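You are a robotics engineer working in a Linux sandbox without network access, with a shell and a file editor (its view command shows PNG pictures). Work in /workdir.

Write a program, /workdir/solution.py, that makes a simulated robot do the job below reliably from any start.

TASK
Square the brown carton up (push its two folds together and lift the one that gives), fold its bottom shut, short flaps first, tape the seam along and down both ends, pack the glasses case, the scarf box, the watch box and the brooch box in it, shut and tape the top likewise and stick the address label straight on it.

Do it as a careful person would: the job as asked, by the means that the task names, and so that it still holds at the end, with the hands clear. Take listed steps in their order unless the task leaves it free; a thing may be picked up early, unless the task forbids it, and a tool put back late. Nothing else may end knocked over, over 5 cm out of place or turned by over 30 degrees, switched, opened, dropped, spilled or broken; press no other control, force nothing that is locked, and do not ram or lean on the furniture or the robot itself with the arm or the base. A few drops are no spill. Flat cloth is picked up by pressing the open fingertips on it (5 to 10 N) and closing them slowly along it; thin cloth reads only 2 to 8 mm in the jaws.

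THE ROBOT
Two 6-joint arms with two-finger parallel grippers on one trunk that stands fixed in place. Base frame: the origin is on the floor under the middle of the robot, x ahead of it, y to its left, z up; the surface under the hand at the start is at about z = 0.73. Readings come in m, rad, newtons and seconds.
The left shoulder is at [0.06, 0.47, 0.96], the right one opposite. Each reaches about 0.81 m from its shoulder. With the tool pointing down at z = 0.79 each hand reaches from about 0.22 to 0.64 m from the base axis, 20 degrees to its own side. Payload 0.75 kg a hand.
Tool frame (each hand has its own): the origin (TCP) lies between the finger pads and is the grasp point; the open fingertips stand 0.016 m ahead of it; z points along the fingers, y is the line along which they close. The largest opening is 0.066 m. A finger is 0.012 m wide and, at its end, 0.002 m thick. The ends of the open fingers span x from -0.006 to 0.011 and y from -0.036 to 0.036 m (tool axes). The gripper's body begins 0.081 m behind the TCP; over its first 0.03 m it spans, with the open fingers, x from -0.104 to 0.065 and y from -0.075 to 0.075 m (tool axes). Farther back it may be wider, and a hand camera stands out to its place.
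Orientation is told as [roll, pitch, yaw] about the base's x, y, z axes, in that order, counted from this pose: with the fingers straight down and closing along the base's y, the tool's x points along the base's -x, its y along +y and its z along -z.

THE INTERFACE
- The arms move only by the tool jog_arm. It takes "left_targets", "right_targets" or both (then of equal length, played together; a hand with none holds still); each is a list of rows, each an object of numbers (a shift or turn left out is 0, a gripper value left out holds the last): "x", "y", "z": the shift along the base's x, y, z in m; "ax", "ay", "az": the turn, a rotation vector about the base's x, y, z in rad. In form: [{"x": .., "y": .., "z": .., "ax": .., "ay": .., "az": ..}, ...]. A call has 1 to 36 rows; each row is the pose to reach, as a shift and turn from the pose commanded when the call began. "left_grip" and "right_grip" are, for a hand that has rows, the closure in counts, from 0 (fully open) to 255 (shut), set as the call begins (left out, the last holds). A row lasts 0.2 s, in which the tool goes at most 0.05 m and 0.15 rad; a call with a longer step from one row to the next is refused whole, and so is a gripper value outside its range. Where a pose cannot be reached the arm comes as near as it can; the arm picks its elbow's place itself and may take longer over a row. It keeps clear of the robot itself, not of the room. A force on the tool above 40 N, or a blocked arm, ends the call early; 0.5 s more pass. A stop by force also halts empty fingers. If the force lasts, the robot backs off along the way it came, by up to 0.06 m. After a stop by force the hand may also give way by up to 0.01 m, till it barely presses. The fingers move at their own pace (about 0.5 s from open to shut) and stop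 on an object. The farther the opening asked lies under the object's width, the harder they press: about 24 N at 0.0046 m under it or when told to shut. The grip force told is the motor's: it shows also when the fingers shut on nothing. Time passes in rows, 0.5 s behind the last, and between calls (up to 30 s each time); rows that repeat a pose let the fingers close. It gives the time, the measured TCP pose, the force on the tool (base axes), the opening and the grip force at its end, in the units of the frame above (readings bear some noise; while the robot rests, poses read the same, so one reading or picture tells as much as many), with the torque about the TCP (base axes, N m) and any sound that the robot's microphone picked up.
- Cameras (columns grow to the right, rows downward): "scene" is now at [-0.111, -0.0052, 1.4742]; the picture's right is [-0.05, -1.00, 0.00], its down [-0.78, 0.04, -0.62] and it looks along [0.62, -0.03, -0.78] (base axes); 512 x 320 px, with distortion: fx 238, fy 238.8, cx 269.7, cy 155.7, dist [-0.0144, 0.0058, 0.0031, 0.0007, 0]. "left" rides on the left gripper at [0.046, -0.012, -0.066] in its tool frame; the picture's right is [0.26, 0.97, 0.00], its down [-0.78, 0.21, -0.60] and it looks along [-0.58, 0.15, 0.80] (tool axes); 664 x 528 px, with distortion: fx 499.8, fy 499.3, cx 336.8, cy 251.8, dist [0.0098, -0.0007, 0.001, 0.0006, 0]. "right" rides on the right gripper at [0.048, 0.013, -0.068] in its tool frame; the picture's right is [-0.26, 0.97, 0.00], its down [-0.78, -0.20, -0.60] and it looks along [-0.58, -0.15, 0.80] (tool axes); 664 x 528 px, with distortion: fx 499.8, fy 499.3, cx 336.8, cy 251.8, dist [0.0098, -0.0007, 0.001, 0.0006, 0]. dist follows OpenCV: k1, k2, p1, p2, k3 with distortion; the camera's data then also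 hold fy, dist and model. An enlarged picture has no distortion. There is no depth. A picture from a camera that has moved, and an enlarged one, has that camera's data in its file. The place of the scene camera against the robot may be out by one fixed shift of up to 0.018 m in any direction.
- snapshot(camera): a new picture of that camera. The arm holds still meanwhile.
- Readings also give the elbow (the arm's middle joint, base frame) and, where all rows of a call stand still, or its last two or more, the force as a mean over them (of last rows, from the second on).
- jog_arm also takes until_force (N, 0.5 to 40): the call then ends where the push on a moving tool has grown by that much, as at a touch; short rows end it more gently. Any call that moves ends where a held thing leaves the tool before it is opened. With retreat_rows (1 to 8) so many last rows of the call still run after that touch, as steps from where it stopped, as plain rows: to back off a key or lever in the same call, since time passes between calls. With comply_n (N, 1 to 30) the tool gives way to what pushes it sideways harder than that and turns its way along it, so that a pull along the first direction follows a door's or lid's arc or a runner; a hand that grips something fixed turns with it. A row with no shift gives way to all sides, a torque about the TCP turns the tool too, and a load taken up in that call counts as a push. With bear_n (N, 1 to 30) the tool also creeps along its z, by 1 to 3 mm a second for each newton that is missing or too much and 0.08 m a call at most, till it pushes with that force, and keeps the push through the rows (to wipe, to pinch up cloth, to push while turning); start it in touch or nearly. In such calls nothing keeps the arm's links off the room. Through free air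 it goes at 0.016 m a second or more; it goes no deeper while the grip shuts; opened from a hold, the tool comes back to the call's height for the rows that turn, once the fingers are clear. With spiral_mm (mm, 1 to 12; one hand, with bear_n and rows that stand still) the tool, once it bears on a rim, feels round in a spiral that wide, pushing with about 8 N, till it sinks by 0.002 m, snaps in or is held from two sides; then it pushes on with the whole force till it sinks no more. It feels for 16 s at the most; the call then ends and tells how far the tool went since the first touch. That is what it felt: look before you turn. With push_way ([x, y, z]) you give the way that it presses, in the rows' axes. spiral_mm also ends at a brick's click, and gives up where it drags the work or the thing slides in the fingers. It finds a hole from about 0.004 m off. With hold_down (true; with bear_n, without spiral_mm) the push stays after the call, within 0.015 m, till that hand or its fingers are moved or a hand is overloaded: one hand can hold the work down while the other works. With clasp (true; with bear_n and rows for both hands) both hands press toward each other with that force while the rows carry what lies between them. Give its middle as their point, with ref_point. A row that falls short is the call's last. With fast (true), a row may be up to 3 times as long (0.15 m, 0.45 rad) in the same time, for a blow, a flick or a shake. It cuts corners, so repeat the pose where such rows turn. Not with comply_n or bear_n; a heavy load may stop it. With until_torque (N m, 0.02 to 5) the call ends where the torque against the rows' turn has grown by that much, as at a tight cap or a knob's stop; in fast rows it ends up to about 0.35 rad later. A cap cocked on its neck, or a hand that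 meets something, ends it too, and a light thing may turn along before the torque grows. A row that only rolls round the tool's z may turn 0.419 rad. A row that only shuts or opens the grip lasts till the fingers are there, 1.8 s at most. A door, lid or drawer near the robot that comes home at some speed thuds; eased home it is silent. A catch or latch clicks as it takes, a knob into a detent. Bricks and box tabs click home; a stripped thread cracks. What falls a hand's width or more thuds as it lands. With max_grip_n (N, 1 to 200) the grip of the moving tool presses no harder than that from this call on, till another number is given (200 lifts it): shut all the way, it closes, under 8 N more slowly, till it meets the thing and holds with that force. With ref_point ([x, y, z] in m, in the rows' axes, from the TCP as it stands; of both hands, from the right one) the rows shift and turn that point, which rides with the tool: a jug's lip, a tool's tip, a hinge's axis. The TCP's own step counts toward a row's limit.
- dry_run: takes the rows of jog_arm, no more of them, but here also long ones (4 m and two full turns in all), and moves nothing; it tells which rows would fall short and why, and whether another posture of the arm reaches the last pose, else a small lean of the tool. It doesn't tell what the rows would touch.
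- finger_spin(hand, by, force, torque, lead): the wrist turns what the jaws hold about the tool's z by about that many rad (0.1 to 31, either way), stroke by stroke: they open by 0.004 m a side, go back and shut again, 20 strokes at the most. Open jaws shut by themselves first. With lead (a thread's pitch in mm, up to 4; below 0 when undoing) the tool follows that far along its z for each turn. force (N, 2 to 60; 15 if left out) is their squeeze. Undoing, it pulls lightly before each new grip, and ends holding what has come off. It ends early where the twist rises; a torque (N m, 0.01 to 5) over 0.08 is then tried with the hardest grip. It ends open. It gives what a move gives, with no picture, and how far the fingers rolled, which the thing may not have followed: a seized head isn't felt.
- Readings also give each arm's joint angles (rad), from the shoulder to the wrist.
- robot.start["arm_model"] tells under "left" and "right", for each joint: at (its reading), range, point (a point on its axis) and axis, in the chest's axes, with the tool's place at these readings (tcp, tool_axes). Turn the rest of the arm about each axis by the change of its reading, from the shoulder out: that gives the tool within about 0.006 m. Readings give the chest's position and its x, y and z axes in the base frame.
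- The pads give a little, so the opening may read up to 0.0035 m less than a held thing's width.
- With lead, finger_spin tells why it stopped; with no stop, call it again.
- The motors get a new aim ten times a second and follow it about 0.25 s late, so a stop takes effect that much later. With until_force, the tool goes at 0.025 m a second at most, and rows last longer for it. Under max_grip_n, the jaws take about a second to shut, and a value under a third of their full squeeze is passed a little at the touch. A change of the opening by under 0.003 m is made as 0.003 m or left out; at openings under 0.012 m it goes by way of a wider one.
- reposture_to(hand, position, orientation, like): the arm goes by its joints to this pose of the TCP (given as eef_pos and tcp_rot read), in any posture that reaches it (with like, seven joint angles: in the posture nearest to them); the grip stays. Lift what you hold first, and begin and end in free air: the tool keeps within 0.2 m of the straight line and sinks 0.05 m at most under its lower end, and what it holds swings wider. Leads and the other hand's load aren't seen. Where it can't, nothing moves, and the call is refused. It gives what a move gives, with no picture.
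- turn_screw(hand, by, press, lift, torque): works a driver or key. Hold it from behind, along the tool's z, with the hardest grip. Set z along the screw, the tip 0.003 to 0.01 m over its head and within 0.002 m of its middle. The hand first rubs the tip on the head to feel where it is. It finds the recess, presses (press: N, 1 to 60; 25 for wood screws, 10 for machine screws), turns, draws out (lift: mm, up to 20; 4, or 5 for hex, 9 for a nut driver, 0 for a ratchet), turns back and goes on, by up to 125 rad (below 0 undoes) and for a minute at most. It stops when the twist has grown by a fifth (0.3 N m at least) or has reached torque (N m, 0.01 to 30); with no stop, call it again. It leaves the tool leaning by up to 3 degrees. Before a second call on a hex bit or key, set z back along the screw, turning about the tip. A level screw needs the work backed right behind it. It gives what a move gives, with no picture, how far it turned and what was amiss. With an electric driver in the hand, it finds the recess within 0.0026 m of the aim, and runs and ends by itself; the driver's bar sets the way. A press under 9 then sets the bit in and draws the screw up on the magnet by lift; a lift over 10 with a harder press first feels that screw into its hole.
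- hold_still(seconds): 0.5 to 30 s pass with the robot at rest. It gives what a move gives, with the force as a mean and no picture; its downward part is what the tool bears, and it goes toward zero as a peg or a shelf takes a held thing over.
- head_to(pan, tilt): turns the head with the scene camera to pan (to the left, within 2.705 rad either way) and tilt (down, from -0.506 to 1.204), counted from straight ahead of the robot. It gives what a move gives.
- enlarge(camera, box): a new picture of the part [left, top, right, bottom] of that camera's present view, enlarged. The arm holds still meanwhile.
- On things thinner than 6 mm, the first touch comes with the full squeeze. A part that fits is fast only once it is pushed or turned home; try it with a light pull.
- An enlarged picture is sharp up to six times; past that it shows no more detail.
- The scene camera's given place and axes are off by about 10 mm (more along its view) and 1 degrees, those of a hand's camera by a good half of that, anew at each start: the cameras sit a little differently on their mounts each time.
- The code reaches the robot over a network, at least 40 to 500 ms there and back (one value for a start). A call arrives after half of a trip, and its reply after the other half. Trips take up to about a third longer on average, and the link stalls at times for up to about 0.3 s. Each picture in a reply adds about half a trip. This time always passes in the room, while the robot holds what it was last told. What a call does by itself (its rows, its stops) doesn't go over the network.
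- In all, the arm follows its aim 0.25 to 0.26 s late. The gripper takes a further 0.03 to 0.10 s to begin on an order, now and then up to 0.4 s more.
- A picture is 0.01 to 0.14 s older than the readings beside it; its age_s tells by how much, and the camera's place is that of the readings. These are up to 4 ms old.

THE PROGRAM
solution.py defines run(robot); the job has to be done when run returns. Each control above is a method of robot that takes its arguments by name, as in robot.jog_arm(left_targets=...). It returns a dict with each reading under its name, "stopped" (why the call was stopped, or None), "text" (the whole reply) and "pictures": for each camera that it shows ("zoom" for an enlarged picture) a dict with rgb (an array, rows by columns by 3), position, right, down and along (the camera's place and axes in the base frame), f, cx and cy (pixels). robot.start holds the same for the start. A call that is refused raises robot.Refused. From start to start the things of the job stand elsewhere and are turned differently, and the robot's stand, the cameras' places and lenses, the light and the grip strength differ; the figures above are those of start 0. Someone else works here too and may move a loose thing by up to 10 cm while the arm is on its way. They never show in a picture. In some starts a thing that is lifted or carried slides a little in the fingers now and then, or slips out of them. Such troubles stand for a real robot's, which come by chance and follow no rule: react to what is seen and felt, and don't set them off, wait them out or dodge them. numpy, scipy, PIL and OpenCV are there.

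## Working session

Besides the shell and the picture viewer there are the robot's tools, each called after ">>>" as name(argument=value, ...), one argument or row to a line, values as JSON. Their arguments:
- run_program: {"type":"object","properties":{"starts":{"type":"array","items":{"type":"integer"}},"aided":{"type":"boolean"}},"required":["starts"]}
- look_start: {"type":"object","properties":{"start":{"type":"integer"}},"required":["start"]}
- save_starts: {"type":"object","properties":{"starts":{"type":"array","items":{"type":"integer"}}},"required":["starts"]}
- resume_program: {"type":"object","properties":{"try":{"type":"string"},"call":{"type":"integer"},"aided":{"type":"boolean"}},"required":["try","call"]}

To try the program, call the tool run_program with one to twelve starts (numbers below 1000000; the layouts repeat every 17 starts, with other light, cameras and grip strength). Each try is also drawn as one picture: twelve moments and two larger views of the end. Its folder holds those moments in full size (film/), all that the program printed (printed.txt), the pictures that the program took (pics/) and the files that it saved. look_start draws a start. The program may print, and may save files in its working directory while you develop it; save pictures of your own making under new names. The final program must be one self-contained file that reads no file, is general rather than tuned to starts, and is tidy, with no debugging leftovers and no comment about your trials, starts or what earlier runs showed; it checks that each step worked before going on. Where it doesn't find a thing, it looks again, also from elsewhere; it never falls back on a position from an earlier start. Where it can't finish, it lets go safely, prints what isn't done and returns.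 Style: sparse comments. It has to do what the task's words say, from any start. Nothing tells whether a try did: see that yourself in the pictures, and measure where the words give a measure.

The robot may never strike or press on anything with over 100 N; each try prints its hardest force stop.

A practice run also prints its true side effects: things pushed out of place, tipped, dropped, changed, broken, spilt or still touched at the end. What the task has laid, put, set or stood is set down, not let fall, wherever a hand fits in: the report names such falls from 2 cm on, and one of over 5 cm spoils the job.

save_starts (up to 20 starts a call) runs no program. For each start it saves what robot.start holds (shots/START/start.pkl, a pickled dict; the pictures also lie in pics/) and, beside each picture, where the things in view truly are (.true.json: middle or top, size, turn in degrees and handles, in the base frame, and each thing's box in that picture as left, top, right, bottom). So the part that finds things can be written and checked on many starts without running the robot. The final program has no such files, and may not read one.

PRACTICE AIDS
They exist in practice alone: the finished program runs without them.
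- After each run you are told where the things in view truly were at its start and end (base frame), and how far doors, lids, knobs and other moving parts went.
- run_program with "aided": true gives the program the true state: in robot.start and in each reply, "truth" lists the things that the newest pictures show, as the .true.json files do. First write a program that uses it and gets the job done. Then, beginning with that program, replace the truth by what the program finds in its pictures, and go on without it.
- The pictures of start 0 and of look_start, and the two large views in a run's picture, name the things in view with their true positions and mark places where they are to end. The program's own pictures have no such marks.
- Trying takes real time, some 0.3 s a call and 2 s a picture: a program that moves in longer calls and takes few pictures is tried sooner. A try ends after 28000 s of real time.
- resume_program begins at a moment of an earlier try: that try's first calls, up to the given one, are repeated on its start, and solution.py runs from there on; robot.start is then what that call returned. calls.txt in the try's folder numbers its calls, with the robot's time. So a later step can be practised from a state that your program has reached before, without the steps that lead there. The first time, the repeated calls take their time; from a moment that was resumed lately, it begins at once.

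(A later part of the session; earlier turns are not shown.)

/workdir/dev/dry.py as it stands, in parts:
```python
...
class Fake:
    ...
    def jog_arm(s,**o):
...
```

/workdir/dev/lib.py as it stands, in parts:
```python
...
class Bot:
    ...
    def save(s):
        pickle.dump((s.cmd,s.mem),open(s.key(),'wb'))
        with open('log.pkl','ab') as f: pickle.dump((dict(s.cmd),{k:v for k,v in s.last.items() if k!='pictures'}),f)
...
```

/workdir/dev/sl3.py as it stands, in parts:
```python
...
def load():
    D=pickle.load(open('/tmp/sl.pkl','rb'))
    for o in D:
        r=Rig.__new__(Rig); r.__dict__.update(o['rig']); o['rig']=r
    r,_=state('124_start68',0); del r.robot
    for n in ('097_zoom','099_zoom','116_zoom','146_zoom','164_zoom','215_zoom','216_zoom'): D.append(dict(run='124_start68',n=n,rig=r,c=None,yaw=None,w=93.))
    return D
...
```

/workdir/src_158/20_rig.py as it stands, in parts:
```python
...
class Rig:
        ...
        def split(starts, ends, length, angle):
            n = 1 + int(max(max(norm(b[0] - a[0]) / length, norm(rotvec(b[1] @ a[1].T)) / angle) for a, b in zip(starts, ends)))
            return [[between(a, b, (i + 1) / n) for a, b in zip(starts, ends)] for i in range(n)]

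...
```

View /workdir/v/gun175b.png

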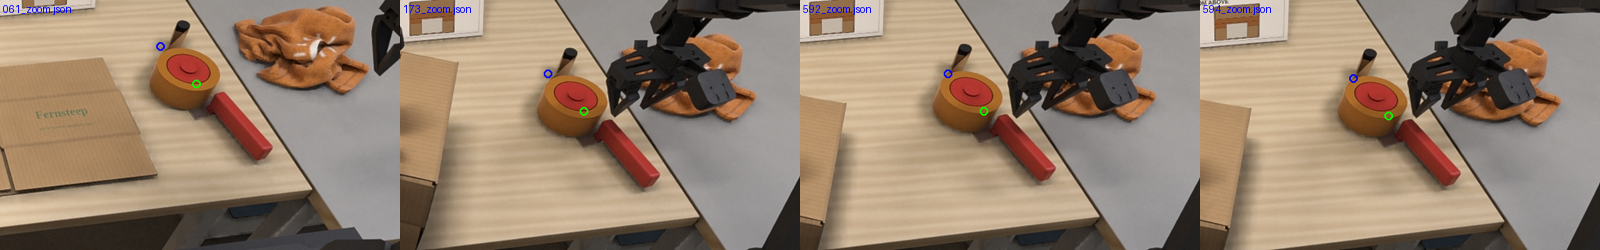

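```bash
cd /workdir && tail -75 runs/158_start175/calls.txt | tr '\n' ';'; echo; python - <<'E'
import json,glob,re,numpy as np
from PIL import Image, ImageDraw
out=[]
num=lambda s:int(re.findall(r'/(\d+)_[a-z]+\.json',s)[0])
for f in sorted(glob.glob('/workdir/runs/158_start175/pics/*.json'),key=num):
    if num(f)<676: continue
    d=json.load(open(f)); im=Image.open(f[:-4]+'png').convert('RGB'); w,h=im.size
    fx=d.get('f',d.get('fx'))
    def proj(P):
        q=np.array(P)-d['position']; z=q@d['along']
        return d['cx']+fx*(q@d['right'])/z, d['cy']+fx*(q@d['down'])/z
    D=ImageDraw.Draw(im)
    if 'zoom' in f:
      for P,c in (([0.51,-0.57,0.759],(0,255,0)),([0.611,-0.547,0.759],(0,0,255))):
        a,b=proj(P); D.ellipse((a-5,b-5,a+5,b+5),outline=c,width=2)
    im=im.resize((320,200)); ImageDraw.Draw(im).text((3,3),f.split('/')[-1],fill=(0,0,255)); out.append(im)
print(len(out))
out=out[-40:]
W=Image.new('RGB',(1600,200*((len(out)+4)//5)))
for i,im in enumerate(out): W.paste(im,((i%5)*320,(i//5)*200))
W.save('/workdir/v/gun175c.png')
E
```

```text
608 1441.4 s jog_arm;609 1442.8 s jog_arm;610 1443.3 s snapshot;611 1444.2 s enlarge;612 1445.6 s enlarge;613 1448.8 s jog_arm;614 1451.0 s jog_arm;615 1451.5 s enlarge;616 1452.9 s enlarge;617 1457.9 s jog_arm;618 1458.4 s snapshot;619 1460.0 s jog_arm;620 1462.2 s jog_arm;621 1462.7 s snapshot;622 1464.9 s jog_arm;623 1466.8 s jog_arm;624 1467.3 s snapshot;625 1469.9 s jog_arm;626 1470.4 s snapshot;627 1473.1 s jog_arm;628 1473.6 s snapshot;629 1478.3 s jog_arm;630 1486.6 s jog_arm;631 1493.1 s jog_arm;632 1495.2 s jog_arm;633 1500.0 s jog_arm;634 1502.0 s jog_arm;635 1503.9 s jog_arm;636 1504.4 s enlarge;637 1509.7 s jog_arm;638 1510.3 s snapshot;639 1511.0 s enlarge;640 1511.8 s enlarge;641 1514.1 s jog_arm;642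 1518.8 s jog_arm;643 1519.3 s enlarge;644 1520.6 s enlarge;645 1521.6 s enlarge;646 1527.3 s jog_arm;647 1527.8 s enlarge;648 1529.0 s enlarge;649 1534.5 s jog_arm;650 1535.0 s enlarge;651 1536.2 s enlarge;652 1541.5 s jog_arm;653 1542.9 s jog_arm;654 1544.4 s jog_arm;655 1545.8 s jog_arm;656 1547.3 s jog_arm;657 1549.1 s jog_arm;658 1551.5 s jog_arm;659 1555.0 s jog_arm;660 1560.7 s jog_arm;661 1561.2 s enlarge;662 1562.0 s enlarge;663 1564.6 s jog_arm;664 1566.0 s jog_arm;665 1567.5 s jog_arm;666 1568.9 s jog_arm;667 1573.3 s jog_arm;668 1578.9 s jog_arm;669 1580.3 s jog_arm;670 1583.6 s jog_arm;671 1585.4 s jog_arm;672 1587.8 s jog_arm;673 1589.4 s jog_arm;674 1595.2 s jog_arm;675 1598.0 s jog_arm;676 1600.8 s jog_arm;677 1603.9 s jog_arm;678 1606.6 s jog_arm;679 1608.4 s jog_arm;680 1614.2 s jog_arm;681 1614.7 s enlarge;682 1616.1 s enlarge;
21
```

View /workdir/v/gun175c.png

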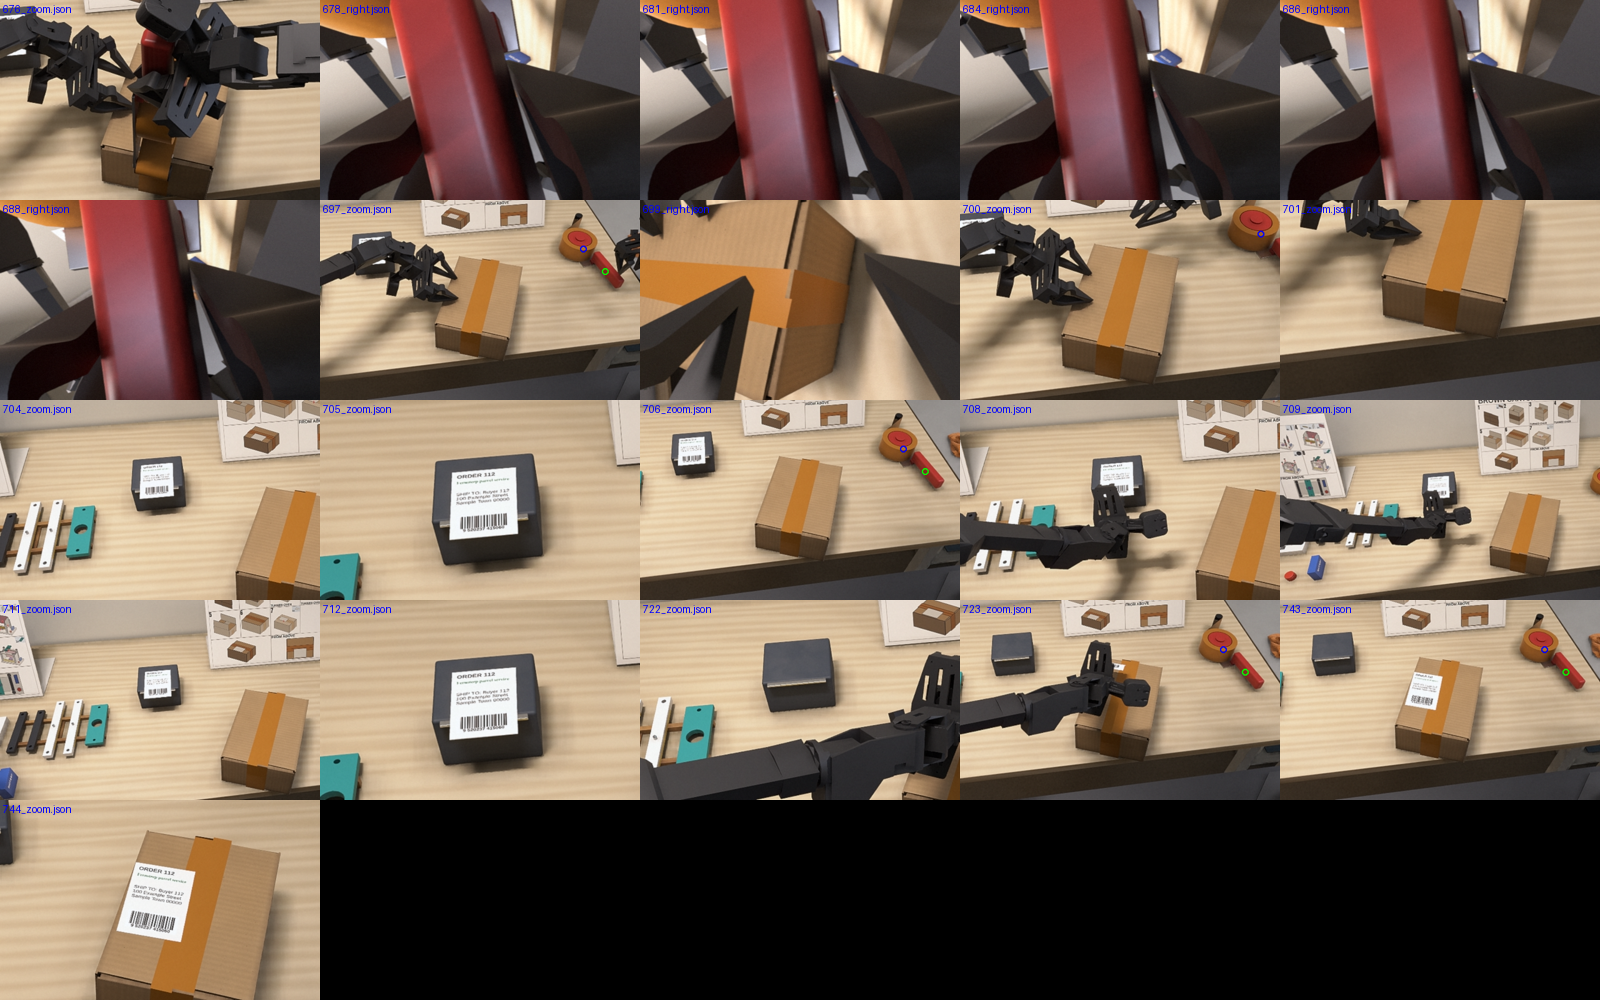

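```bash
cd /workdir && cmp solution.py dev/solution_158.py && cat > solution.py <<'E'
def run(robot):
    def tell(what):
        r = robot.snapshot(camera="scene")
        print(what, [t for t in r.get("truth", []) if "gun" in str(t)] if isinstance(r.get("truth"), list) else
              {k: ([t for t in v if "gun" in str(t)] if isinstance(v, list) else v) for k, v in r.get("truth", {}).items()})
    s = robot.start
    print({k: s.get(k) for k in ("time", "right_eef_pos", "right_tcp_rot", "right_gripper_width", "right_grip_force", "stopped")})
    tell("laid down")
    r = robot.jog_arm(right_targets=[{}] * 5, right_grip=62, max_grip_n=200)
    print(r["right_gripper_width"], r["right_eef_pos"])
    tell("opened")
    r = robot.jog_arm(right_targets=[{"z": 0.02 * i} for i in range(1, 5)])
    tell("lifted")
E
```

```text
(no output)
```

>>> resume_program(
  try="158_start175",
  call=633,
  aided=true,
)

```text
start 175: the program ran to its end; ended at 1507 s after 5 calls; force stops 0; side effects: carton back top is still touched; picture: runs/159_start175/film.png
truly, at the start (base frame, m): brown carton middle [0.487, -0.145, 0.732], turned -90.0 degrees; glasses case middle [0.453, 0.105, 0.748], turned -89.0 degrees; brown carton inside top [0.442, -0.145, 0.818], turned -90.0 degrees; scarf box middle [0.537, 0.105, 0.745], turned -92.0 degrees; watch box middle [0.367, 0.055, 0.75], turned -88.0 degrees; brooch box middle [0.369, 0.221, 0.744], turned -39.0 degrees; address label middle [0.65, 0.115, 0.805], turned -90.0 degrees; brown carton left bottom flap middle [0.397, -0.11, 0.739], turned to 0.0 degrees (shut 90.0, open 0.0); brown carton front bottom flap middle [0.393, -0.145, 0.732], turned to 0.0 degrees (shut 90.0, open 0.0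); brown carton left wall middle [0.487, -0.11, 0.739], turned to 2.0 degrees (shut 90.0, open 0.0); brown carton back bottom flap middle [0.393, -0.315, 0.742], turned to 0.0 degrees (shut 90.0, open 0.0); brown carton back wall middle [0.487, -0.315, 0.742], turned to 178.0 degrees (shut 90.0, open 0.0); brown carton left top flap middle [0.577, -0.11, 0.739], turned to 0.0 degrees (shut 90.0, open 0.0); brown carton front top flap middle [0.581, -0.145, 0.732], turned to 0.0 degrees (shut 90.0, open 0.0); phone bridge middle [0.567, 0.295, 0.747], turned -90.0 degrees; brown carton back top flap middle [0.581, -0.315, 0.742], turned to 0.0 degrees (shut 90.0, open 0.0)
truly, at the end (base frame, m): brown carton middle [0.391, -0.247, 0.782], turned 157.0 degrees; glasses case middle [0.402, -0.111, 0.755], turned 160.0 degrees; scarf box middle [0.371, -0.185, 0.752], turned -22.0 degrees; watch box middle [0.472, -0.238, 0.757], turned -15.0 degrees; brooch box middle [0.508, -0.161, 0.751], turned 158.0 degrees; address label middle [0.65, 0.115, 0.805], turned -90.0 degrees; brown carton back top flap middle [0.437, -0.124, 0.833], turned to 90.3 degrees (shut 90.0, open 0.0); brown carton right top flap middle [0.351, -0.134, 0.829], turned to 90.0 degrees (shut 90.0, open 0.0); brown carton front top flap middle [0.408, -0.207, 0.833], turned to 90.1 degrees (shut 90.0, open 0.0); brown carton right wall middle [0.31, -0.118, 0.782], turned to 88.0 degrees (shut 90.0, open 0.0); brown carton left bottom flap middle [0.494, -0.198, 0.735], turned to 89.7 degrees (shut 90.0, open 0.0); brown carton left wall middle [0.535, -0.213, 0.782], turned to 88.0 degrees (shut 90.0, open 0.0); brown carton front bottom flap middle [0.408, -0.207, 0.732], turned to 90.0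 degrees (shut 90.0, open 0.0); red tape gun middle [0.609, -0.551, 0.759], turned 11.0 degrees; orange t-shirt middle [0.59, -0.809, 0.76], its own corners (two of the hem, then the upper outer ends) [[0.604, -0.843, 0.737], [0.607, -0.816, 0.731], [0.675, -0.751, 0.731], [0.489, -0.837, 0.731]], the middle of its top edge [0.572, -0.765, 0.732], 21% lying open; label feeder middle [0.676, 0.115, 0.767], turned -90.0 degrees
truly, parts that move: brown carton left bottom flap turns from 90 (shut) to 0 (open) degrees: 0 at the start, 0 to 147.9 on the way, 89.7 at the end; brown carton front bottom flap turns from 90 (shut) to 0 (open) degrees: 0 at the start, -0.2 to 90.3 on the way, 90 at the end; brown carton left wall turns from 90 (shut) to 0 (open) degrees: 2 at the start, 2 to 135 on the way, 88 at the end; brown carton back bottom flap turns from 90 (shut) to 0 (open) degrees: 0 at the start, 0 to 90.3 on the way, 90 at the end; brown carton back wall turns from 90 (shut) to 0 (open) degrees: 178 at the start, 45 to 178 on the way, 92 at the end; brown carton left top flap turns from 90 (shut) to 0 (open) degrees: 0 at the start, 0 to 126.2 on the way, 90 at the end; brown carton front top flap turns from 90 (shut) to 0 (open) degrees: 0 at the start, -82 to 90.3 on the way, 90.1 at the end; brown carton back top flap turns from 90 (shut) to 0 (open) degrees: 0 at the start, -81.6 to 90.3 on the way, 90.3 at the end
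{'time': 1500.0, 'right_eef_pos': [0.4622, -0.5871, 0.7481], 'right_tcp_rot': [-0.014, -0.019, -2.991], 'right_gripper_width': 0.0149, 'right_grip_force': 12.5, 'stopped': None}
laid down []
0.0498 [0.4605, -0.5868, 0.747]
opened []
lifted []
```

```bash
cd /workdir && cp solution.py dev/probe_gun.py && cp dev/solution_158.py solution.py && cmp solution.py dev/solution_158.py && echo restored
```

```text
restored
```

```bash
cd /workdir && ls src dev | head -80; cat build.py; sed -n 955,1000p solution.py; sed -n 1148,1260p solution.py; sed -n 2105,2165p solution.py; sed -n 2500,2580p solution.py
```

```text
dev:
__pycache__
boxeval.py
cal.py
clip.py
dry.py
ed.py
edgeterm.py
ends.py
env.py
fit1.py
fit2.py
fitk.py
fric.py
job.py
kin.py
last.sh
lib.py
lines.py
log.sh
mont.py
near.py
optcal.py
orth.py
overview.py
probe_gun.py
queue.json
reg.py
ripstat.py
s77.py
s77b.py
sc1.py
seq.py
sl1.py
sl2.py
sl3.py
sl4.py
sl5.py
sl6.py
solution_116.py
solution_123.py
solution_126.py
solution_129.py
solution_139.py
solution_142.py
solution_149.py
solution_158.py
sq.py
step.py
step_full.py
step_near.py
stub.py
t1.py
t10.py
t11.py
t12.py
t13.py
t14.py
t15.py
t16.py
t17.py
t18.py
t19.py
t2.py
t20.py
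t21.py
t22.py
t23.py
t3.py
t30.py
t31.py
t32.py
t33.py
t4.py
t40.py
t41.py
t42.py
t43.py
t44.py
t45.py
"""Joins src/*.py into solution.py without the practice lines."""
import glob,re,ast,sys
out=[]
for f in sorted(glob.glob('/workdir/src/*.py')):
    for l in open(f).read().splitlines():
        if l.endswith('#dev') or re.match(r'\s*(rig\.note|gshow|lshow|mark|fine)\(',l): continue
        out.append(l)
s='\n'.join(out).rstrip()+'\n'
s=re.sub(r'\n{4,}','\n\n\n',s)
ast.parse(s)
assert not re.search(r'#dev|\.note\(|gshow|lshow|\bmark\(|\bfine\(',s)
open(sys.argv[1] if len(sys.argv)>1 else '/workdir/solution.py','w').write(s); print(len(out),'lines')
GUN_ROLL = prism(vec(-0.106, 0.061, 0) + 0.052 * RING, Z * 0.0245, -Z * 0.0245)
GUN_ROLLER = prism(ROLLER * RING[::2], Z * 0.024, -Z * 0.024)
GUN_STRIP = np.vstack([GUN_ROLLER, prism([(-0.105, 0.009, 0)], Z * 0.024, -Z * 0.024)])
GUN_HUB = vec(-0.106, 0.061, 0.024) + 0.0365 * RING
GUN_CORE = vec(-0.106, 0.061, 0.024) + 0.046 * RING
GUN_HANDLE = vec(-0.231, 0.037, 0) + rounded(vec(0.064, 0.011, 0.016), 0.004)


class Gun:
    """The tape gun lying on its side plate or, flipped, with that plate up."""

    name = "tape gun"

    def __init__(self, middle, yaw, flipped=False):
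        self.middle, self.yaw, self.flipped = vec(middle[0], middle[1], TABLE + 0.029 - 0.003 * flipped), yaw, flipped

    def at(self, points):
        return self.middle + (points - vec(-0.17, 0.045, 0)) @ (rz(self.yaw) @ rx(np.pi * self.flipped)).T

    def parts(self, *which):
        return [self.at(p) for p in which or (GUN_ROLL, GUN_HANDLE)]

    def blocks(self):
        return {name: block(self.at(vec(u, v, 0)), self.yaw + a * (-1) ** self.flipped, du, dv, TABLE + top) for name, u, v, a, du, dv, top in
                (("roll", -0.106, 0.061, 0, 0.053, 0.036, 0.058), ("roll's sides", -0.106, 0.061, 0, 0.036, 0.053, 0.058),
                 ("nose", -0.03, 0.022, -0.5, 0.05, 0.022, 0.058), ("handle", -0.231, 0.037, 0, 0.064, 0.012, 0.046))}


def carton_evidence(rig, view):
    """In the sun the table takes on a tinge of card and card may be too bright for the camera's red.

    Neither counts for much, unless the whole picture is that bright."""
    found, rgb = evidence(rig, view, ["carton"], ["table", "white"]), cv2.GaussianBlur(view.rgb, (0, 0), 1.5)
    (_, blue, light), bare, size = np.moveaxis(tint(rgb), -1, 0), view.shares["table"] ** 2, (int(view.focal[0] / 4),) * 2
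    bright = light > cv2.blur(light * bare, size) / (cv2.blur(bare, size) + 1e-6) - 0.15
    tinged = bright & (cv2.GaussianBlur(card_mix(rig, view), (0, 0), 2) < 0.88 * rig.contrast)
    found[tinged] = np.minimum(found[tinged], 0)
    found[(rgb[..., 0] > 234) & (blue < rig.table_tint[view.name][1] - 0.06) & (found < 0.2)] = 0.2
    found[(rgb[..., 0] > 250) & (found < 0)] *= 0.15
    return (4 * found).clip(-1, 1) if glaring(rig, view) else found


def card_or_table(rig, view):
    return cv2.erode(sum(colour_shares(rig, view)[c] for c in ("carton", "table", "white")), np.ones((3, 3), np.uint8))




def spot_gun(rig, view, guess=None):
    """Fits the gun where it is guessed, or with its hub and handle on two red patches."""
    layers = [(view, evidence(rig, view, ["red", "tape"]), lambda x: Gun(x, x[2]).parts()),
              (view, evidence(rig, view, ["red"]), lambda x: Gun(x, x[2]).parts(GUN_HUB, GUN_HANDLE))]
    reds = patches(view, layers[1][1], TABLE + 0.045, 0.001)[:4]
    starts = [(*(a + b)[:2] / 2, bearing(a - b) - 0.19) for a in reds for b in reds if 0.08 < norm(a - b) < 0.17]
    for start in ([(*guess.middle[:2], guess.yaw)] if guess else []) + starts:
        x = fit(layers, start, (0.006, 0.006, 0.06))
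        if min(min(likeness(v, found, shape(x)) - vec(0.8, 0.3)) for v, found, shape in layers) > 0:
            return Gun(x, x[2])
    return None


def spot_flipped_gun(rig, view):
    """The grey plate hides most of the hub, so the search begins at the handle."""
    def worth(x):
        return sum((found * outline(view, shape(x))).sum() for _, found, shape in layers)

    red = cv2.morphologyEx(evidence(rig, view, ["red"], ["table", "carton", "tape"]), cv2.MORPH_CLOSE, np.ones((5, 5), np.uint8))
    layers = [(view, evidence(rig, view, ["red", "tape"], ["table"]), lambda x: Gun(x, x[2], True).parts()),
              (view, red, lambda x: Gun(x, x[2], True).parts(GUN_HUB * (1, 1, -1), GUN_HANDLE))]
    starts = [np.r_[(p + heading(a) * 0.07)[:2], a] for p in patches(view, red, TABLE + 0.03, 0.0012)[:4] for a in np.arange(32) * np.pi / 16]
    for start in sorted(starts, key=worth)[:-4:-1]:
        x = fit(layers, start, (0.008, 0.008, 0.1))
        scores = [likeness(view, red, Gun(x, x[2], True).parts(part)) for part in (GUN_HANDLE, GUN_HUB * (1, 1, -1))]
        if (vec(scores) > ((0.85, 0.4), (0.6, 0.08))).all():
            return Gun(x, x[2], True)
    return None


def spot_clutter(rig, view, known):
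    """Blocks round whatever else is on the table. What reaches the back in the picture is upright, and stands on its near edge."""
    rest = 1 - cv2.dilate(outline(view, known), np.ones((7, 7), np.uint8))
    sunlit = (view.rgb[..., :2].min(2) > 240) & (view.rgb[..., 0] > 250) & (off_table(rig, view)[..., 1] < 0.14)
    bare = (evidence(rig, view, ["table", "carton"]) > 0.2) | sunlit
    grid = plane(vec(rig.edge + 0.02, -0.56, TABLE + 0.008), X * 0.004, Y * 0.004, 145, 280)
    taken = (view.sample(grid, (rest * ~bare).astype(np.uint8)) > 0) & view.sees(grid)
    taken = cv2.morphologyEx(taken.astype(np.uint8), cv2.MORPH_OPEN, np.ones((3, 3), np.uint8))
    blocks = {}
    for k, contour in enumerate(cv2.findContours(taken, cv2.RETR_EXTERNAL, cv2.CHAIN_APPROX_NONE)[0]):
        rows = contour[:, 0, 1]
        tall = rows.max() == len(taken) - 1
        if tall:
            foot = contour[rows < rows.min() + 22]
            contour = np.vstack([foot, foot + np.int32((0, 30))])
        (col, row), (width, depth), angle = cv2.minAreaRect(contour)
        if width * depth > 60:
            blocks[f"clutter {k}"] = block(grid[0, 0] + 0.004 * vec(row, col, 0), -rad(angle), depth * 0.002, width * 0.002,
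                                           TABLE + (0.26 if tall else 0.028))
    return blocks


def keep(rig, thing):
    rig.blocks.update(thing.blocks())
    rig.things[thing.name] = thing
    return thing


def find_carton(rig, spot, point, times, free):
    """A carton that is out of square or half hidden fits less well, so each further look asks a little less."""
    demands = itertools.chain([(0.84, 0.3), (0.81, 0.3) if free else (0.74, 0.18), (0.78, 0.3)], itertools.repeat((0.74, 0.25)))
    return keep(rig, rig.search("carton", lambda view: spot(view, next(demands)), point, times, free))


def find_sleeve(rig, point, angles, free=()):
    return find_carton(rig, lambda view, demand: spot_sleeve(rig, view, angles, demand), point, 2.6, free)


def find_box(rig, guess, flaps=(), free=()):
    return find_carton(rig, lambda view, demand: spot_box(rig, view, guess, list(flaps), demand), guess.at(0, 0, -0.03), 2.4, free)


def find_item(rig, name, point=vec(0.43, 0.13, TABLE), free=()):
    rough = rig.search(name, lambda view: spot_item(rig, view, name), point, 3, free)
    return keep(rig, spot_item(rig, rig.zoom(rough.middle + Z * rough.height, 6), name) or rough)


def find_gun(rig, point=vec(0.45, -0.55, TABLE), free=()):
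    return keep(rig, rig.search("tape gun", lambda view: spot_gun(rig, view), point, 3.2, free))


def review_items(rig):
    """Brings the places of the items that still lie on the table up to date, as far as they are in view."""
    view = rig.zoom(vec(0.45, 0.1, TABLE), 2.8)
    for name in set(ITEMS) & set(rig.things):
        keep(rig, spot_item(rig, view, name) or rig.things[name])


def apart(a, b):
    """How far a thing's outline has moved."""
    return norm(a.middle - b.middle) + 0.08 * abs(wrap(a.yaw - b.yaw, np.pi))


def approach(thing, hover, find, within=0.006):
    """Brings the hands over a thing and looks again, until it is still where they are."""
    hover(thing)
    for _ in range(4):
        before, thing = thing, find(thing)
        hover(thing)
        if apart(before, thing) < within:
            return thing
    raise Failed("the thing does not stay where it is seen")


def take_stock(rig):
    """Calibrates the arms and cameras, and finds everything on the table."""
    views, spots = [], None
    for shift in (0, 0.12):
        views += survey(rig, shift)
        spots = calibrate(rig, views)
        if spots is not None:


def taped(view, middles, across):
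    """Which of these spots on a wall show tape: the colour changes sharply at both its edges."""
    def colour(offset):
        spots = vec([[m + Z * a + across * (offset + b) for a in np.linspace(-0.004, 0.004, 5) for b in (-0.002, 0, 0.002)] for m in middles])
        return np.log(np.median(view.sample(spots), 1) + 4.0)

    steps = [[colour(shift + side * 0.018) - colour(shift + side * 0.03) for side in (-1, 1)] for shift in np.linspace(-0.009, 0.009, 7)]
    contrast = np.linalg.norm(steps, axis=-1).min(1).max(0)
    return contrast > 0.12


def seam_taped(rig, box):
    """Which stretches of the seam, from the near end on, show tape."""
    spots = [box.at(a, b, BOARD) for a in np.linspace(-0.108, 0.108, 10) for b in (-0.012, -0.006, 0.006, 0.012)]
    view = rig.zoom(box.at(-0.02, 0), 3.2)
    shares = view.sample(vec(spots).reshape(10, 4, 3), evidence(rig, view, ["tape"], ["carton", "table"])).mean(1)
    return shares > 0.2


def end_taped(rig, box, end):
    """The far end is out of the scene camera's view, so the right hand goes and looks."""
    spots = [box.at(end * (LONG / 2 + BOARD), 0, -depth) for depth in np.linspace(0.01, 0.049 if end < 0 else 0.043, 3)]
    if end < 0:
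        view = rig.zoom(spots[1], 4)
    else:
        view = rig.peer("right", spots[1], [box.at(*at) for at in ((0.21, 0, 0.12), (0.19, -0.03, 0.14), (0.19, -0.08, 0.13),
                                                                    (0.19, -0.12, 0.1), (0.17, -0.1, 0.12), (0.16, -0.07, 0.14))])
    return taped(view, spots, box.across) if view else np.ones(3, bool)


def tape_seam(rig, astride):
    """Lays a strip, and more tape wherever a bare spot shows. If a strip began too late, the next begins farther out."""
    def inspect(far):
        box = taping.box = find_box(rig, taping.box)
        return far if far.all() else end_taped(rig, box, 1), seam_taped(rig, box) & (not taping.astride), end_taped(rig, box, -1)

    taping, bare = Taping(rig, astride), np.zeros(3, bool)
    far, top, near = (bare, bare, bare) if astride else inspect(bare)
    for taping.aside, taping.force in ((0.002, 1), (0.004, 1.15), (-0.004, 1.2), (0.008, 1.25)):
        if not taping.astride:
            taping.make_way()
        fetch_gun(rig)
        taping.box = find_box(rig, taping.box)
        taping.deeper = 0.007 * far.any()
        if top.any() and not top[-1]:
            taping.start = min(taping.start + 0.01, 0.132)
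        if not all([*far, *top, *near]):
            taping.strip(not far.all(), not top.all(), not near.all())
        put_gun_back(rig)
        far, top, near = inspect(far)
        if all([*far, *top, *near]):
            break
    if not all([*far[:2], *top, *near[:2]]):
        raise Failed("the tape does not cover the seam and both ends")
    taping.lift_left()
    rig.home = None


# Packing
    slide(rig, box, free_place(rig, 0.4, -0.16, 158, HIGH_RIM, play=0.02), (0, 1 if box.flaps[1] < 40 else -1))


def swing_top(rig):
    rig.park("left")
    slide(rig, rig.things["carton"].near_yaw(0), free_place(rig, 0.42, -0.155, -22, LOW_RIM, play=0.015), (-1, 0))


def seal(rig, packed):
    box = rig.things["carton"].near_yaw(0)
    held = box.flaps.min() > 80 and seam_taped(rig, find_box(rig, box, free=HANDS)).sum() > 3
    if not packed and np.ptp(box.flaps[1::2]) > 40 and find_box(rig, box, [box.flaps.argmin()], HANDS).flaps.min() < 14:
        swing_bottom(rig)
    if not held:
        fold_long_flaps(rig, packed)
    tape_seam(rig, not held)
    rig.park(*HANDS)


def turn_up(rig):
    """The carton has the same outline either way up, so the tape tells whether it has turned."""
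    review_items(rig)
    if rig.things["carton"].rim > LOW_RIM:
        turn_over(rig, rig.things["carton"].near_yaw(0), free_place(rig, 0.42, -0.21, -5, LOW_RIM))
    box = find_box(rig, rig.things["carton"], free=HANDS)
    unturned = Box(box.middle, box.yaw, HIGH_RIM).bent(90, 90)
    if seam_taped(rig, unturned).sum() > 6:
        keep(rig, unturned)
        raise Failed("the carton has not turned over")


STEPS = [("find the things", take_stock),
         ("square the carton up", square_up),
         ("stand it on its top", stand),
         ("fold the bottom's short flaps", lambda rig: fold_short_flaps(rig, False)),
         ("turn it for taping", swing_bottom),
         ("shut and tape the bottom", lambda rig: seal(rig, False)),
         ("turn it upright", turn_up),
         ("spread the top's long flaps", splay_long_flaps),
         ("pack the four things", pack),
         ("turn it for taping", swing_top),
         ("fold the top's short flaps", lambda rig: fold_short_flaps(rig, True)),
         ("shut and tape the top", lambda rig: seal(rig, True)),
         ("stick the label on", stick_label)]


def make_safe(rig):
    """Lays the tape gun back, lets go of the rest and parks the hands."""
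    for _ in range(3):
        if rig.gun and holding(rig, "right"):
            with contextlib.suppress(Failed):
                rig.resync("right")
                rig.shift("right", Z * (0.05 if rig.aim["right"][0][2] < 1.15 else -0.05), speed=0.015)
            with contextlib.suppress(Failed):
                put_gun_back(rig)
    rig.gun = None
    for hand in HANDS[::-1]:
        with contextlib.suppress(Failed):
            rig.withdraw(hand)


def attempt(rig, step):
    for _ in range(3):
        try:
            step(rig)
            return True
        except (Failed, rig.robot.Refused) as trouble:
            print("Trouble:", trouble)
            make_safe(rig)
    return False


def run(robot):
    rig = Rig(robot)
    for n, (_, step) in enumerate(STEPS):
        if not attempt(rig, step):
            print("Not done:", "; ".join(name for name, _ in STEPS[n:]))
            return
    print("The carton is packed, taped and labelled.")
```

```bash
cd /workdir && sed -n 262,520p solution.py; grep -n "^def \|^class " solution.py | sed -n 40,200p
```

```text
class Rig:
    """Moves the arms in true coordinates and takes pictures with corrected cameras."""

    def __init__(self, robot):
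        self.robot, self.now = robot, robot.start
        self.offset = {h: np.zeros(6) for h in HANDS}
        self.askew = {c: np.zeros(6) for c in HANDS + ("scene",)}
        self.sent = {h: self.reading(h) for h in HANDS}
        self.aim = dict(self.sent)
        self.trim = {h: np.zeros(6) for h in HANDS}
        self.drift = {h: np.zeros(6) for h in HANDS}
        self.weight = {h: (0.0, np.zeros(3)) for h in HANDS}
        self.unsure = set(HANDS)
        self.load = {h: () for h in HANDS}
        self.blocks = dict(ROOM, unseen=block((0, 0), 0, 3, 3, 0.82), back=block((1.66, 0), 0, 1, 3, 0.98))
        self.mount, self.overview, self.table_tint, self.things = {}, None, {}, {}
        self.rise, self.edge, self.contrast, self.rips, self.gun, self.home = np.zeros(3), 0.2, 0.05, 0, None, None
        for h in HANDS:
            view, (p, R) = View(robot.start["pictures"][h]), self.reading(h)
            self.mount[h] = R.T @ (view.place - p), R.T @ view.axes

    def reading(self, hand):
        return vec(self.now[hand + "_eef_pos"]), Rotation.from_euler("xyz", self.now[hand + "_tcp_rot"]).as_matrix() @ DOWN

    def joints(self, hand):
        return np.delete(vec(self.now[hand + "_joint angles"]), 2) + self.offset[hand]

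    def pose(self, hand):
        p, R = forward(hand, self.joints(hand))
        return p + self.rise, R

    def tip(self, hand):
        p, R = self.pose(hand)
        return p + 0.016 * R[:, 2]

    def width(self, hand):
        return self.now[hand + "_gripper_width"]

    def allowance(self, hand, q):
        """What the joints must be told beyond their aim, for their offsets, sag and friction."""
        lift = levers(hand, q, vec(-0.02, 0, -0.1))[:, 2]
        newtons, point = self.weight[hand]
        return (SAG * lift + newtons * levers(hand, q, point)[:, 2] / STIFFNESS + self.trim[hand] - self.offset[hand]
                + (FRICTION + LOAD_FRICTION * abs(lift)) * self.drift[hand])

    def adopt(self, hand):
        """Takes the read pose as the commanded one."""
        self.sent[hand], self.aim[hand] = self.reading(hand), self.pose(hand)
        self.trim[hand], self.drift[hand] = np.zeros(6), np.zeros(6)

    def follow(self, ways, speed=0.03, swing=0.12, rest=0, grips=None, **options):
        """Leads the hands through equally long lists of poses."""
        def split(starts, ends, length, angle):
            n = 1 + int(max(max(norm(b[0] - a[0]) / length, norm(rotvec(b[1] @ a[1].T)) / angle) for a, b in zip(starts, ends)))
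            return [[between(a, b, (i + 1) / n) for a, b in zip(starts, ends)] for i in range(n)]

        def told(hand, pose):
            q = inverse(hand, *pose)
            if slack(hand, pose) < -0.1:
                raise Failed(f"the {hand} hand cannot reach {pose[0].round(2)}")
            self.drift[hand] = np.clip(self.drift[hand] + (q - inverse(hand, *self.aim[hand])) / 0.003, -1, 1)
            self.aim[hand] = pose
            p, R = forward(hand, q + self.allowance(hand, q))
            return forward(hand, np.clip(inverse(hand, p - self.rise, R), np.minimum(LOWER, -UPPER), UPPER - 0.003))

        steps = [[self.sent[h] for h in ways]]
        for poses in zip(*ways.values()):
            for step in split([self.aim[h] for h in ways], poses, speed, swing):
                steps += split(steps[-1], [told(h, pose) for h, pose in zip(ways, step)], 0.0495, 0.149)
        rows = dict(zip(ways, map(list, zip(*steps))))
        rows = {h: r[1:] + r[-1:] * rest for h, r in rows.items()}
        for h, opening in (grips or {}).items():
            options[h + "_grip"] = int(round(255 * (1 - np.clip(opening / 0.066, 0, 1))))
        while any(rows.values()):
            n = min(next((i for i, (_, R) in enumerate(r) if i == 36 or norm(rotvec(R @ self.sent[h][1].T)) > 2.8), len(r))
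                    for h, r in rows.items())
            for h, r in rows.items():
                p0, R0 = self.sent[h]
                options[h + "_targets"] = [dict(zip(("x", "y", "z", "ax", "ay", "az"), np.r_[p - p0, rotvec(R @ R0.T)].tolist()))
                                           for p, R in r[:n]]
            self.now = self.robot.jog_arm(**options)
            self.rips += sum(line.count("rip") for line in self.now["text"].splitlines() if line.startswith("heard"))
            why = self.now["stopped"] or ("out of reach" if "out of reach" in self.now["text"] else None)
            if why:
                for h in ways:
                    self.adopt(h)
                    self.unsure.add(h)
                    if "left the tool" in why and (len(ways) == 1 or h + " hand" in why):
                        self.load[h], self.weight[h] = (), (0.0, np.zeros(3))
                raise Failed(why)
            for h, r in rows.items():
                self.sent[h], rows[h] = r[n - 1], r[n:]

    def lead(self, steps, **options):
        self.follow({h: [step[h] for step in steps] for h in HANDS}, **options)

    def line(self, hand, *poses, grip=None, **options):
        self.follow({hand: poses}, grips=None if grip is None else {hand: grip}, **options)

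    def shift(self, hand, by, **options):
        self.line(hand, (self.aim[hand][0] + by, self.aim[hand][1]), **options)

    def grip(self, hand, opening, rest=3, **options):
        self.line(hand, self.aim[hand], grip=opening, rest=rest, **options)
        return self.width(hand)

    def settle(self, *hands, within=0.002):
        """Takes out what is left between the aimed and the reached pose."""
        for _ in range(3):
            off = [h for h in hands if norm(self.aim[h][0] - self.pose(h)[0]) > within
                   or norm(rotvec(self.aim[h][1] @ self.pose(h)[1].T)) > 12 * within]
            if not off:
                return
            for h in off:
                miss = inverse(h, *self.aim[h]) - inverse(h, *self.pose(h))
                self.trim[h] = np.clip(self.trim[h] + miss, -0.05, 0.05)
                self.drift[h] = np.clip(self.drift[h] + miss / 0.003, -1, 1)
            self.follow({h: [self.aim[h]] for h in off}, rest=1)

    def effort(self, ways):
        """The force with which hands push these ways, judged by how far they stay behind."""
        lag = sum((self.aim[h][0] - self.pose(h)[0]) @ way for h, way in ways.items())
        return lag / sum((pressing(h, self.aim[h], way, self.tip(h))[0] - self.aim[h][0]) @ way for h, way in ways.items())

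    def resync(self, hand):
        """After a stop the commanded pose is not known exactly, so it is set anew."""
        told = self.reading(hand)
        try:
            self.now = self.robot.reposture_to(hand=hand, position=told[0].tolist(), orientation=list(self.now[hand + "_tcp_rot"]),
                                               like=list(self.now[hand + "_joint angles"]))
        except self.robot.Refused:
            return
        self.adopt(hand)
        self.sent[hand] = told
        self.unsure.discard(hand)

    def route(self, hand, goal, beside):
        other = HANDS[1 - HANDS.index(hand)]
        still = balls(other, beside, self.load[other])
        start = inverse(hand, *self.aim[hand])

        def gaps(q):
            moving = balls(hand, q, self.load[hand])
            return np.minimum(gap_to_blocks(*moving, list(self.blocks.values())), gap_between(moving, still))

        ends, rng = gaps(vec(start, goal)) - 0.004, np.random.default_rng(0)
        if gap_between(balls(hand, goal, self.load[hand]), still)[0] < -0.01:
            return None
        up, least = vec(0, -0.25, 0, 0, 0, 0), np.maximum(LOWER + 0.12, (-3, -3, 0.65, -3, -3, -3))
        lifts = [[end + up * n for end, n in zip((start, goal), ns)] for ns in ((0, 0), (0, 1), (1, 0), (1, 1), (2, 1), (1, 2), (2, 2))]
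        detours = [[np.clip(start + (goal - start) * t + up + rng.normal(0, spread, 6), least, UPPER - 0.12) for t in (0.25, 0.75)]
                   for spread in np.linspace(0.1, 0.9, 700)]
        detours.sort(key=lambda vias: np.linalg.norm(np.diff([start, *vias, goal], axis=0) * (2, 2, 2, 1, 1, 0.5), axis=1).sum())
        for vias in lifts + detours:
            q = joint_line([start, *vias, goal], 0.035)
            need = np.minimum(np.minimum(ends[0] + 0.08 * abs(q - start).max(1), ends[1] + 0.08 * abs(q - goal).max(1)), 0.02)
            heights = forward(hand, q)[0][:, 2]
            if heights.max() < max(1.45, heights[0] + 0.05) and q[:, 1].min() > LOWER[1] and (gaps(q) > need).all():
                return q
        return None

    def travel(self, goals, pace=1.0, grips=None):
        """Brings hands to poses through free air, by their joints. An arm that falls short gets a new route."""
        try:
            self.take_routes(goals, pace, grips)
        except Failed as trouble:
            if "out of reach" not in str(trouble):
                raise
            self.take_routes(goals, pace, grips)

    def take_routes(self, goals, pace, grips):
        for h in self.unsure & set(goals):
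            self.resync(h)
        for order in (list(goals), list(goals)[::-1])[:len(goals)]:
            at, routes = {h: inverse(h, *self.aim[h]) for h in HANDS}, {}
            for h in order:
                at[h] = inverse(h, *goals[h])
                routes[h] = self.route(h, at[h], at[HANDS[1 - HANDS.index(h)]])
                self.trim[h] = np.zeros(6)
            if all(q is not None for q in routes.values()):
                break
        else:
            raise Failed("no free way for the " + " and ".join(goals) + " arm")
        n, timed = 1, {}
        for h, q in routes.items():
            p, R = forward(h, q)
            cost = np.max([np.linalg.norm(np.diff(p, axis=0), axis=1) / 0.04, abs(np.diff(q, axis=0)).max(1) / 0.17,
                           Rotation.from_matrix(R[1:] @ R[:-1].transpose(0, 2, 1)).magnitude() / 0.13], 0)
            timed[h] = np.r_[0, np.cumsum(cost + 1e-9)] / pace
            n = max(n, int(timed[h][-1]) + 1)
        rows = {h: np.c_[tuple(np.interp(np.linspace(0, t[-1], n + 1)[1:], t, c) for c in routes[h].T)] for h, t in timed.items()}
        together = len(rows) == 1 or gap_between(*[balls(h, rows[h], self.load[h]) for h in HANDS]).min() > 0.02
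        for group in [list(rows)] if together else [[h] for h in rows]:
            self.follow({h: list(zip(*forward(h, rows[h]))) for h in group}, speed=0.05, swing=0.15, rest=1,
                        grips={h: g for h, g in (grips or {}).items() if h in group})

    def go(self, hand, pose, grip=None, pace=1.0):
        self.travel({hand: pose}, pace, None if grip is None else {hand: grip})

    def park(self, *hands):
        away = {h: PARK[h] for h in hands if norm(self.aim[h][0] - PARK[h][0]) > 0.03}
        if away:
            self.travel(away)

    def withdraw(self, *hands):
        """Eases off, lets go and backs the hands away along their fingers and upward, as far as they easily can."""
        for h in hands:
            self.resync(h)
            self.load[h], self.weight[h] = (), (0.0, np.zeros(3))
        for h in hands:
            p, R = self.aim[h]
            away = max(((p - R[:, 2] * back + Z * up, R) for back, up in ((0.04, 0.05), (0.07, 0), (0, 0.06), (0.03, 0))),
                       key=lambda pose: min(slack(h, pose), 0.02))
            with contextlib.suppress(Failed):
                self.grip(h, min(self.width(h) + 0.012, FULL), max_grip_n=200)
                self.line(h, away, speed=0.015)
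        self.park(*hands)

    def others(self, *names):
        return [b for name, b in self.blocks.items() if name not in names]

    def camera(self, name, given, offset=None, askew=None):
        """Where a camera truly is. Given is its told place and axes or, on a hand, the arm's read joints."""
        e = self.askew[name] if askew is None else askew
        if name == "scene":
            return given[0] + e[:3] + self.rise, turn(e[3:]) @ given[1]
        p, R = forward(name, given + (self.offset[name] if offset is None else offset))
        return p + R @ (self.mount[name][0] + e[:3]) + self.rise, R @ turn(e[3:]) @ self.mount[name][1]

    def corrected(self, name, picture):
        view = View(picture)
        view.name, view.given = name, (view.place, view.axes)
        if name != "scene":
            R = view.axes @ self.mount[name][1].T
            view.given = inverse(name, view.place - R @ self.mount[name][0], R)
        view.place, view.axes = self.camera(name, view.given)
        return view

    def look(self, name):
        return self.corrected(name, self.robot.snapshot(camera=name)["pictures"][name])

    def zoom(self, point, times):
        """An enlarged picture of the scene camera round a point."""
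        if self.overview is None:
            self.overview = self.look("scene")
        size = vec(self.overview.rgb.shape[1::-1])
        half = size / times / 2
        uv = np.clip(self.overview.pixel(point), half, size - 1 - half)
        reply = self.robot.enlarge(camera="scene", box=[int(v) for v in np.r_[uv - half, uv + half]])
        return self.corrected("scene", reply["pictures"]["zoom"])

    def glances(self, point, times, free=()):
        """Ever wider pictures of a place, then with the free hands out of the way, then from these hands."""
        yield self.zoom(point, times)
        yield self.zoom(point, times * 0.65)
        if free:
            self.park(*free)
672:def level(rig, views, spots, tops):
691:def tint(rgb):
696:def table_tint(views):
713:def glaring(rig, view):
717:def off_table(rig, view):
725:def card_mix(rig, view):
731:def card_contrast(rig, view):
737:def colour_shares(rig, view):
753:def evidence(rig, view, colours, against=None):
764:def outline(view, parts):
772:def fit(layers, start, spread, rounds=18, stay=0.0):
792:def likeness(view, found, parts):
801:def edge_match(view, found, parts):
810:def patches(view, found, height, least):
823:def prism(corners, *offsets):
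827:def slab(middle, yaw, length, width, low, high):
832:def table_edge(rig, view):
853:def rounded(half, radius):
857:class Sleeve:
882:class Box:
923:class Item:
963:class Gun:
983:def carton_evidence(rig, view):
997:def card_or_table(rig, view):
1001:def slopes(image, blur):
1005:def card_edges(rig, view, found):
1014:def spot_sleeve(rig, view, angles, demand=(0.84, 0.3)):
1035:def lines_along(rig, view, ends):
1042:def spread_angle(rig, view, box, side):
1054:def on_lines(rig, view, box):
1069:def spot_box(rig, view, guess, free, demand=(0.84, 0.3)):
1096:def bleached(rig, view, name):
1105:def item_evidence(rig, view, name):
1121:def fit_item(view, found, guess, reach=0.005, stay=0.0):
1130:def spot_item(rig, view, name):
1150:def spot_gun(rig, view, guess=None):
1163:def spot_flipped_gun(rig, view):
1180:def spot_clutter(rig, view, known):
1202:def keep(rig, thing):
1208:def find_carton(rig, spot, point, times, free):
1214:def find_sleeve(rig, point, angles, free=()):
1218:def find_box(rig, guess, flaps=(), free=()):
1222:def find_item(rig, name, point=vec(0.43, 0.13, TABLE), free=()):
1227:def find_gun(rig, point=vec(0.45, -0.55, TABLE), free=()):
1231:def review_items(rig):
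1238:def apart(a, b):
1243:def approach(thing, hover, find, within=0.006):
1254:def take_stock(rig):
1288:def free_place(rig, x, y, yaw, rim, flaps=(0, 0, 0, 0), play=0.04):
1298:def roomiest(hand, ways, enough=0.3):
1307:def pusher(sleeve, angle, push=0.0, press=0.0, clear=0.0, above=0.0):
1322:def stopper(sleeve, push=0.0, press=0.0, clear=0.0, above=0.0, tilt=21):
1329:def room_to_square(rig, sleeve):
1341:def better_place(rig, sleeve):
1358:def drag(rig, sleeve, target):
1381:def raise_walls(rig, sleeve, tilt):
1418:def overbend(rig, sleeve, seconds):
1426:def square_up(rig):
1449:def clasping(centre, n, half, side, roll, offset, push=0.0):
1461:def clasp(rig, thing, find, grasp, half, result, target, target_axis, angle, lift):
1490:def lying_grasp(sleeve):
1494:def stand_on_top(rig, sleeve, place):
1500:def turn_over(rig, box, place):
1511:def flap_way(hand, hinge, inward, arc, fingers, opening=FULL, side=1):
1528:def splay_long_flaps(rig):
1560:def fold_short_flaps(rig, packed):
1602:def slide(rig, box, target, flap):
1634:def on_seam(box, along, across=0.0, up=0.0, force=0 * Z):
1641:class Closing:
1745:def fold_long_flaps(rig, packed):
1769:def hold_gun(rig, origin, axes):
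1775:def slipped(hold, droop=0.0, aside=0.0, rock=0.0):
1782:def spot_rock(view, pose):
1791:def gun_arc(gun, grip, angles, skew):
1798:def gun_way(gun):
1807:def handy(gun):
1811:def homeward(gun, home):
1824:def grasp_handle(rig, pose):
1832:def bring_gun_home(rig, gun):
1851:def fetch_gun(rig):
1884:def put_gun_back(rig):
1896:def beside_seam(rig, box):
1914:class Taping:
2107:def taped(view, middles, across):
2118:def seam_taped(rig, box):
2126:def end_taped(rig, box, end):
2137:def tape_seam(rig, astride):
2172:def item_grasp(item, turned, tilt):
2178:def fits(hand, pose, blocks, margin=0.004):
2183:def holds(item, blocks, hands=HANDS, tilts=sorted(range(-40, 35, 5), key=abs), margin=0.004):
2188:def packing_hold(item, blocks, margin=0.004):
2192:def relay(rig, item):
2207:def dragging(item, turned, tilt, move, share=0.0, up=0.0):
2213:def freeing(rig, items, tilts, turns):
2227:def hover_over(rig, hand, item, grasp, opening):
2248:def drag_free(rig, item, hand, hold):
2261:def corners_in_hand(item, hold):
2266:def slot_pose(box, item, hold):
2276:def holding(rig, hand):
2280:def take(rig, hand, item, hold):
2301:def let_go(rig, hand, item):
2308:def put_down(rig, hand, place, hold):
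2318:def put_in(rig, item, hold):
2338:def carry(rig, item, hand, hold, place=None):
2354:def seen_inside(rig, name):
2362:def items_left(rig):
2376:def pack_next(rig, items):
2397:def pack(rig):
2420:def label_pinch(label, skew, back=0.0, up=0.0):
2427:def label_place(box):
2431:def peel_label(rig, skew):
2450:def stick_label(rig):
2489:def stand(rig):
2497:def swing_bottom(rig):
2503:def swing_top(rig):
2508:def seal(rig, packed):
2519:def turn_up(rig):
2546:def make_safe(rig):
2561:def attempt(rig, step):
2572:def run(robot):
```

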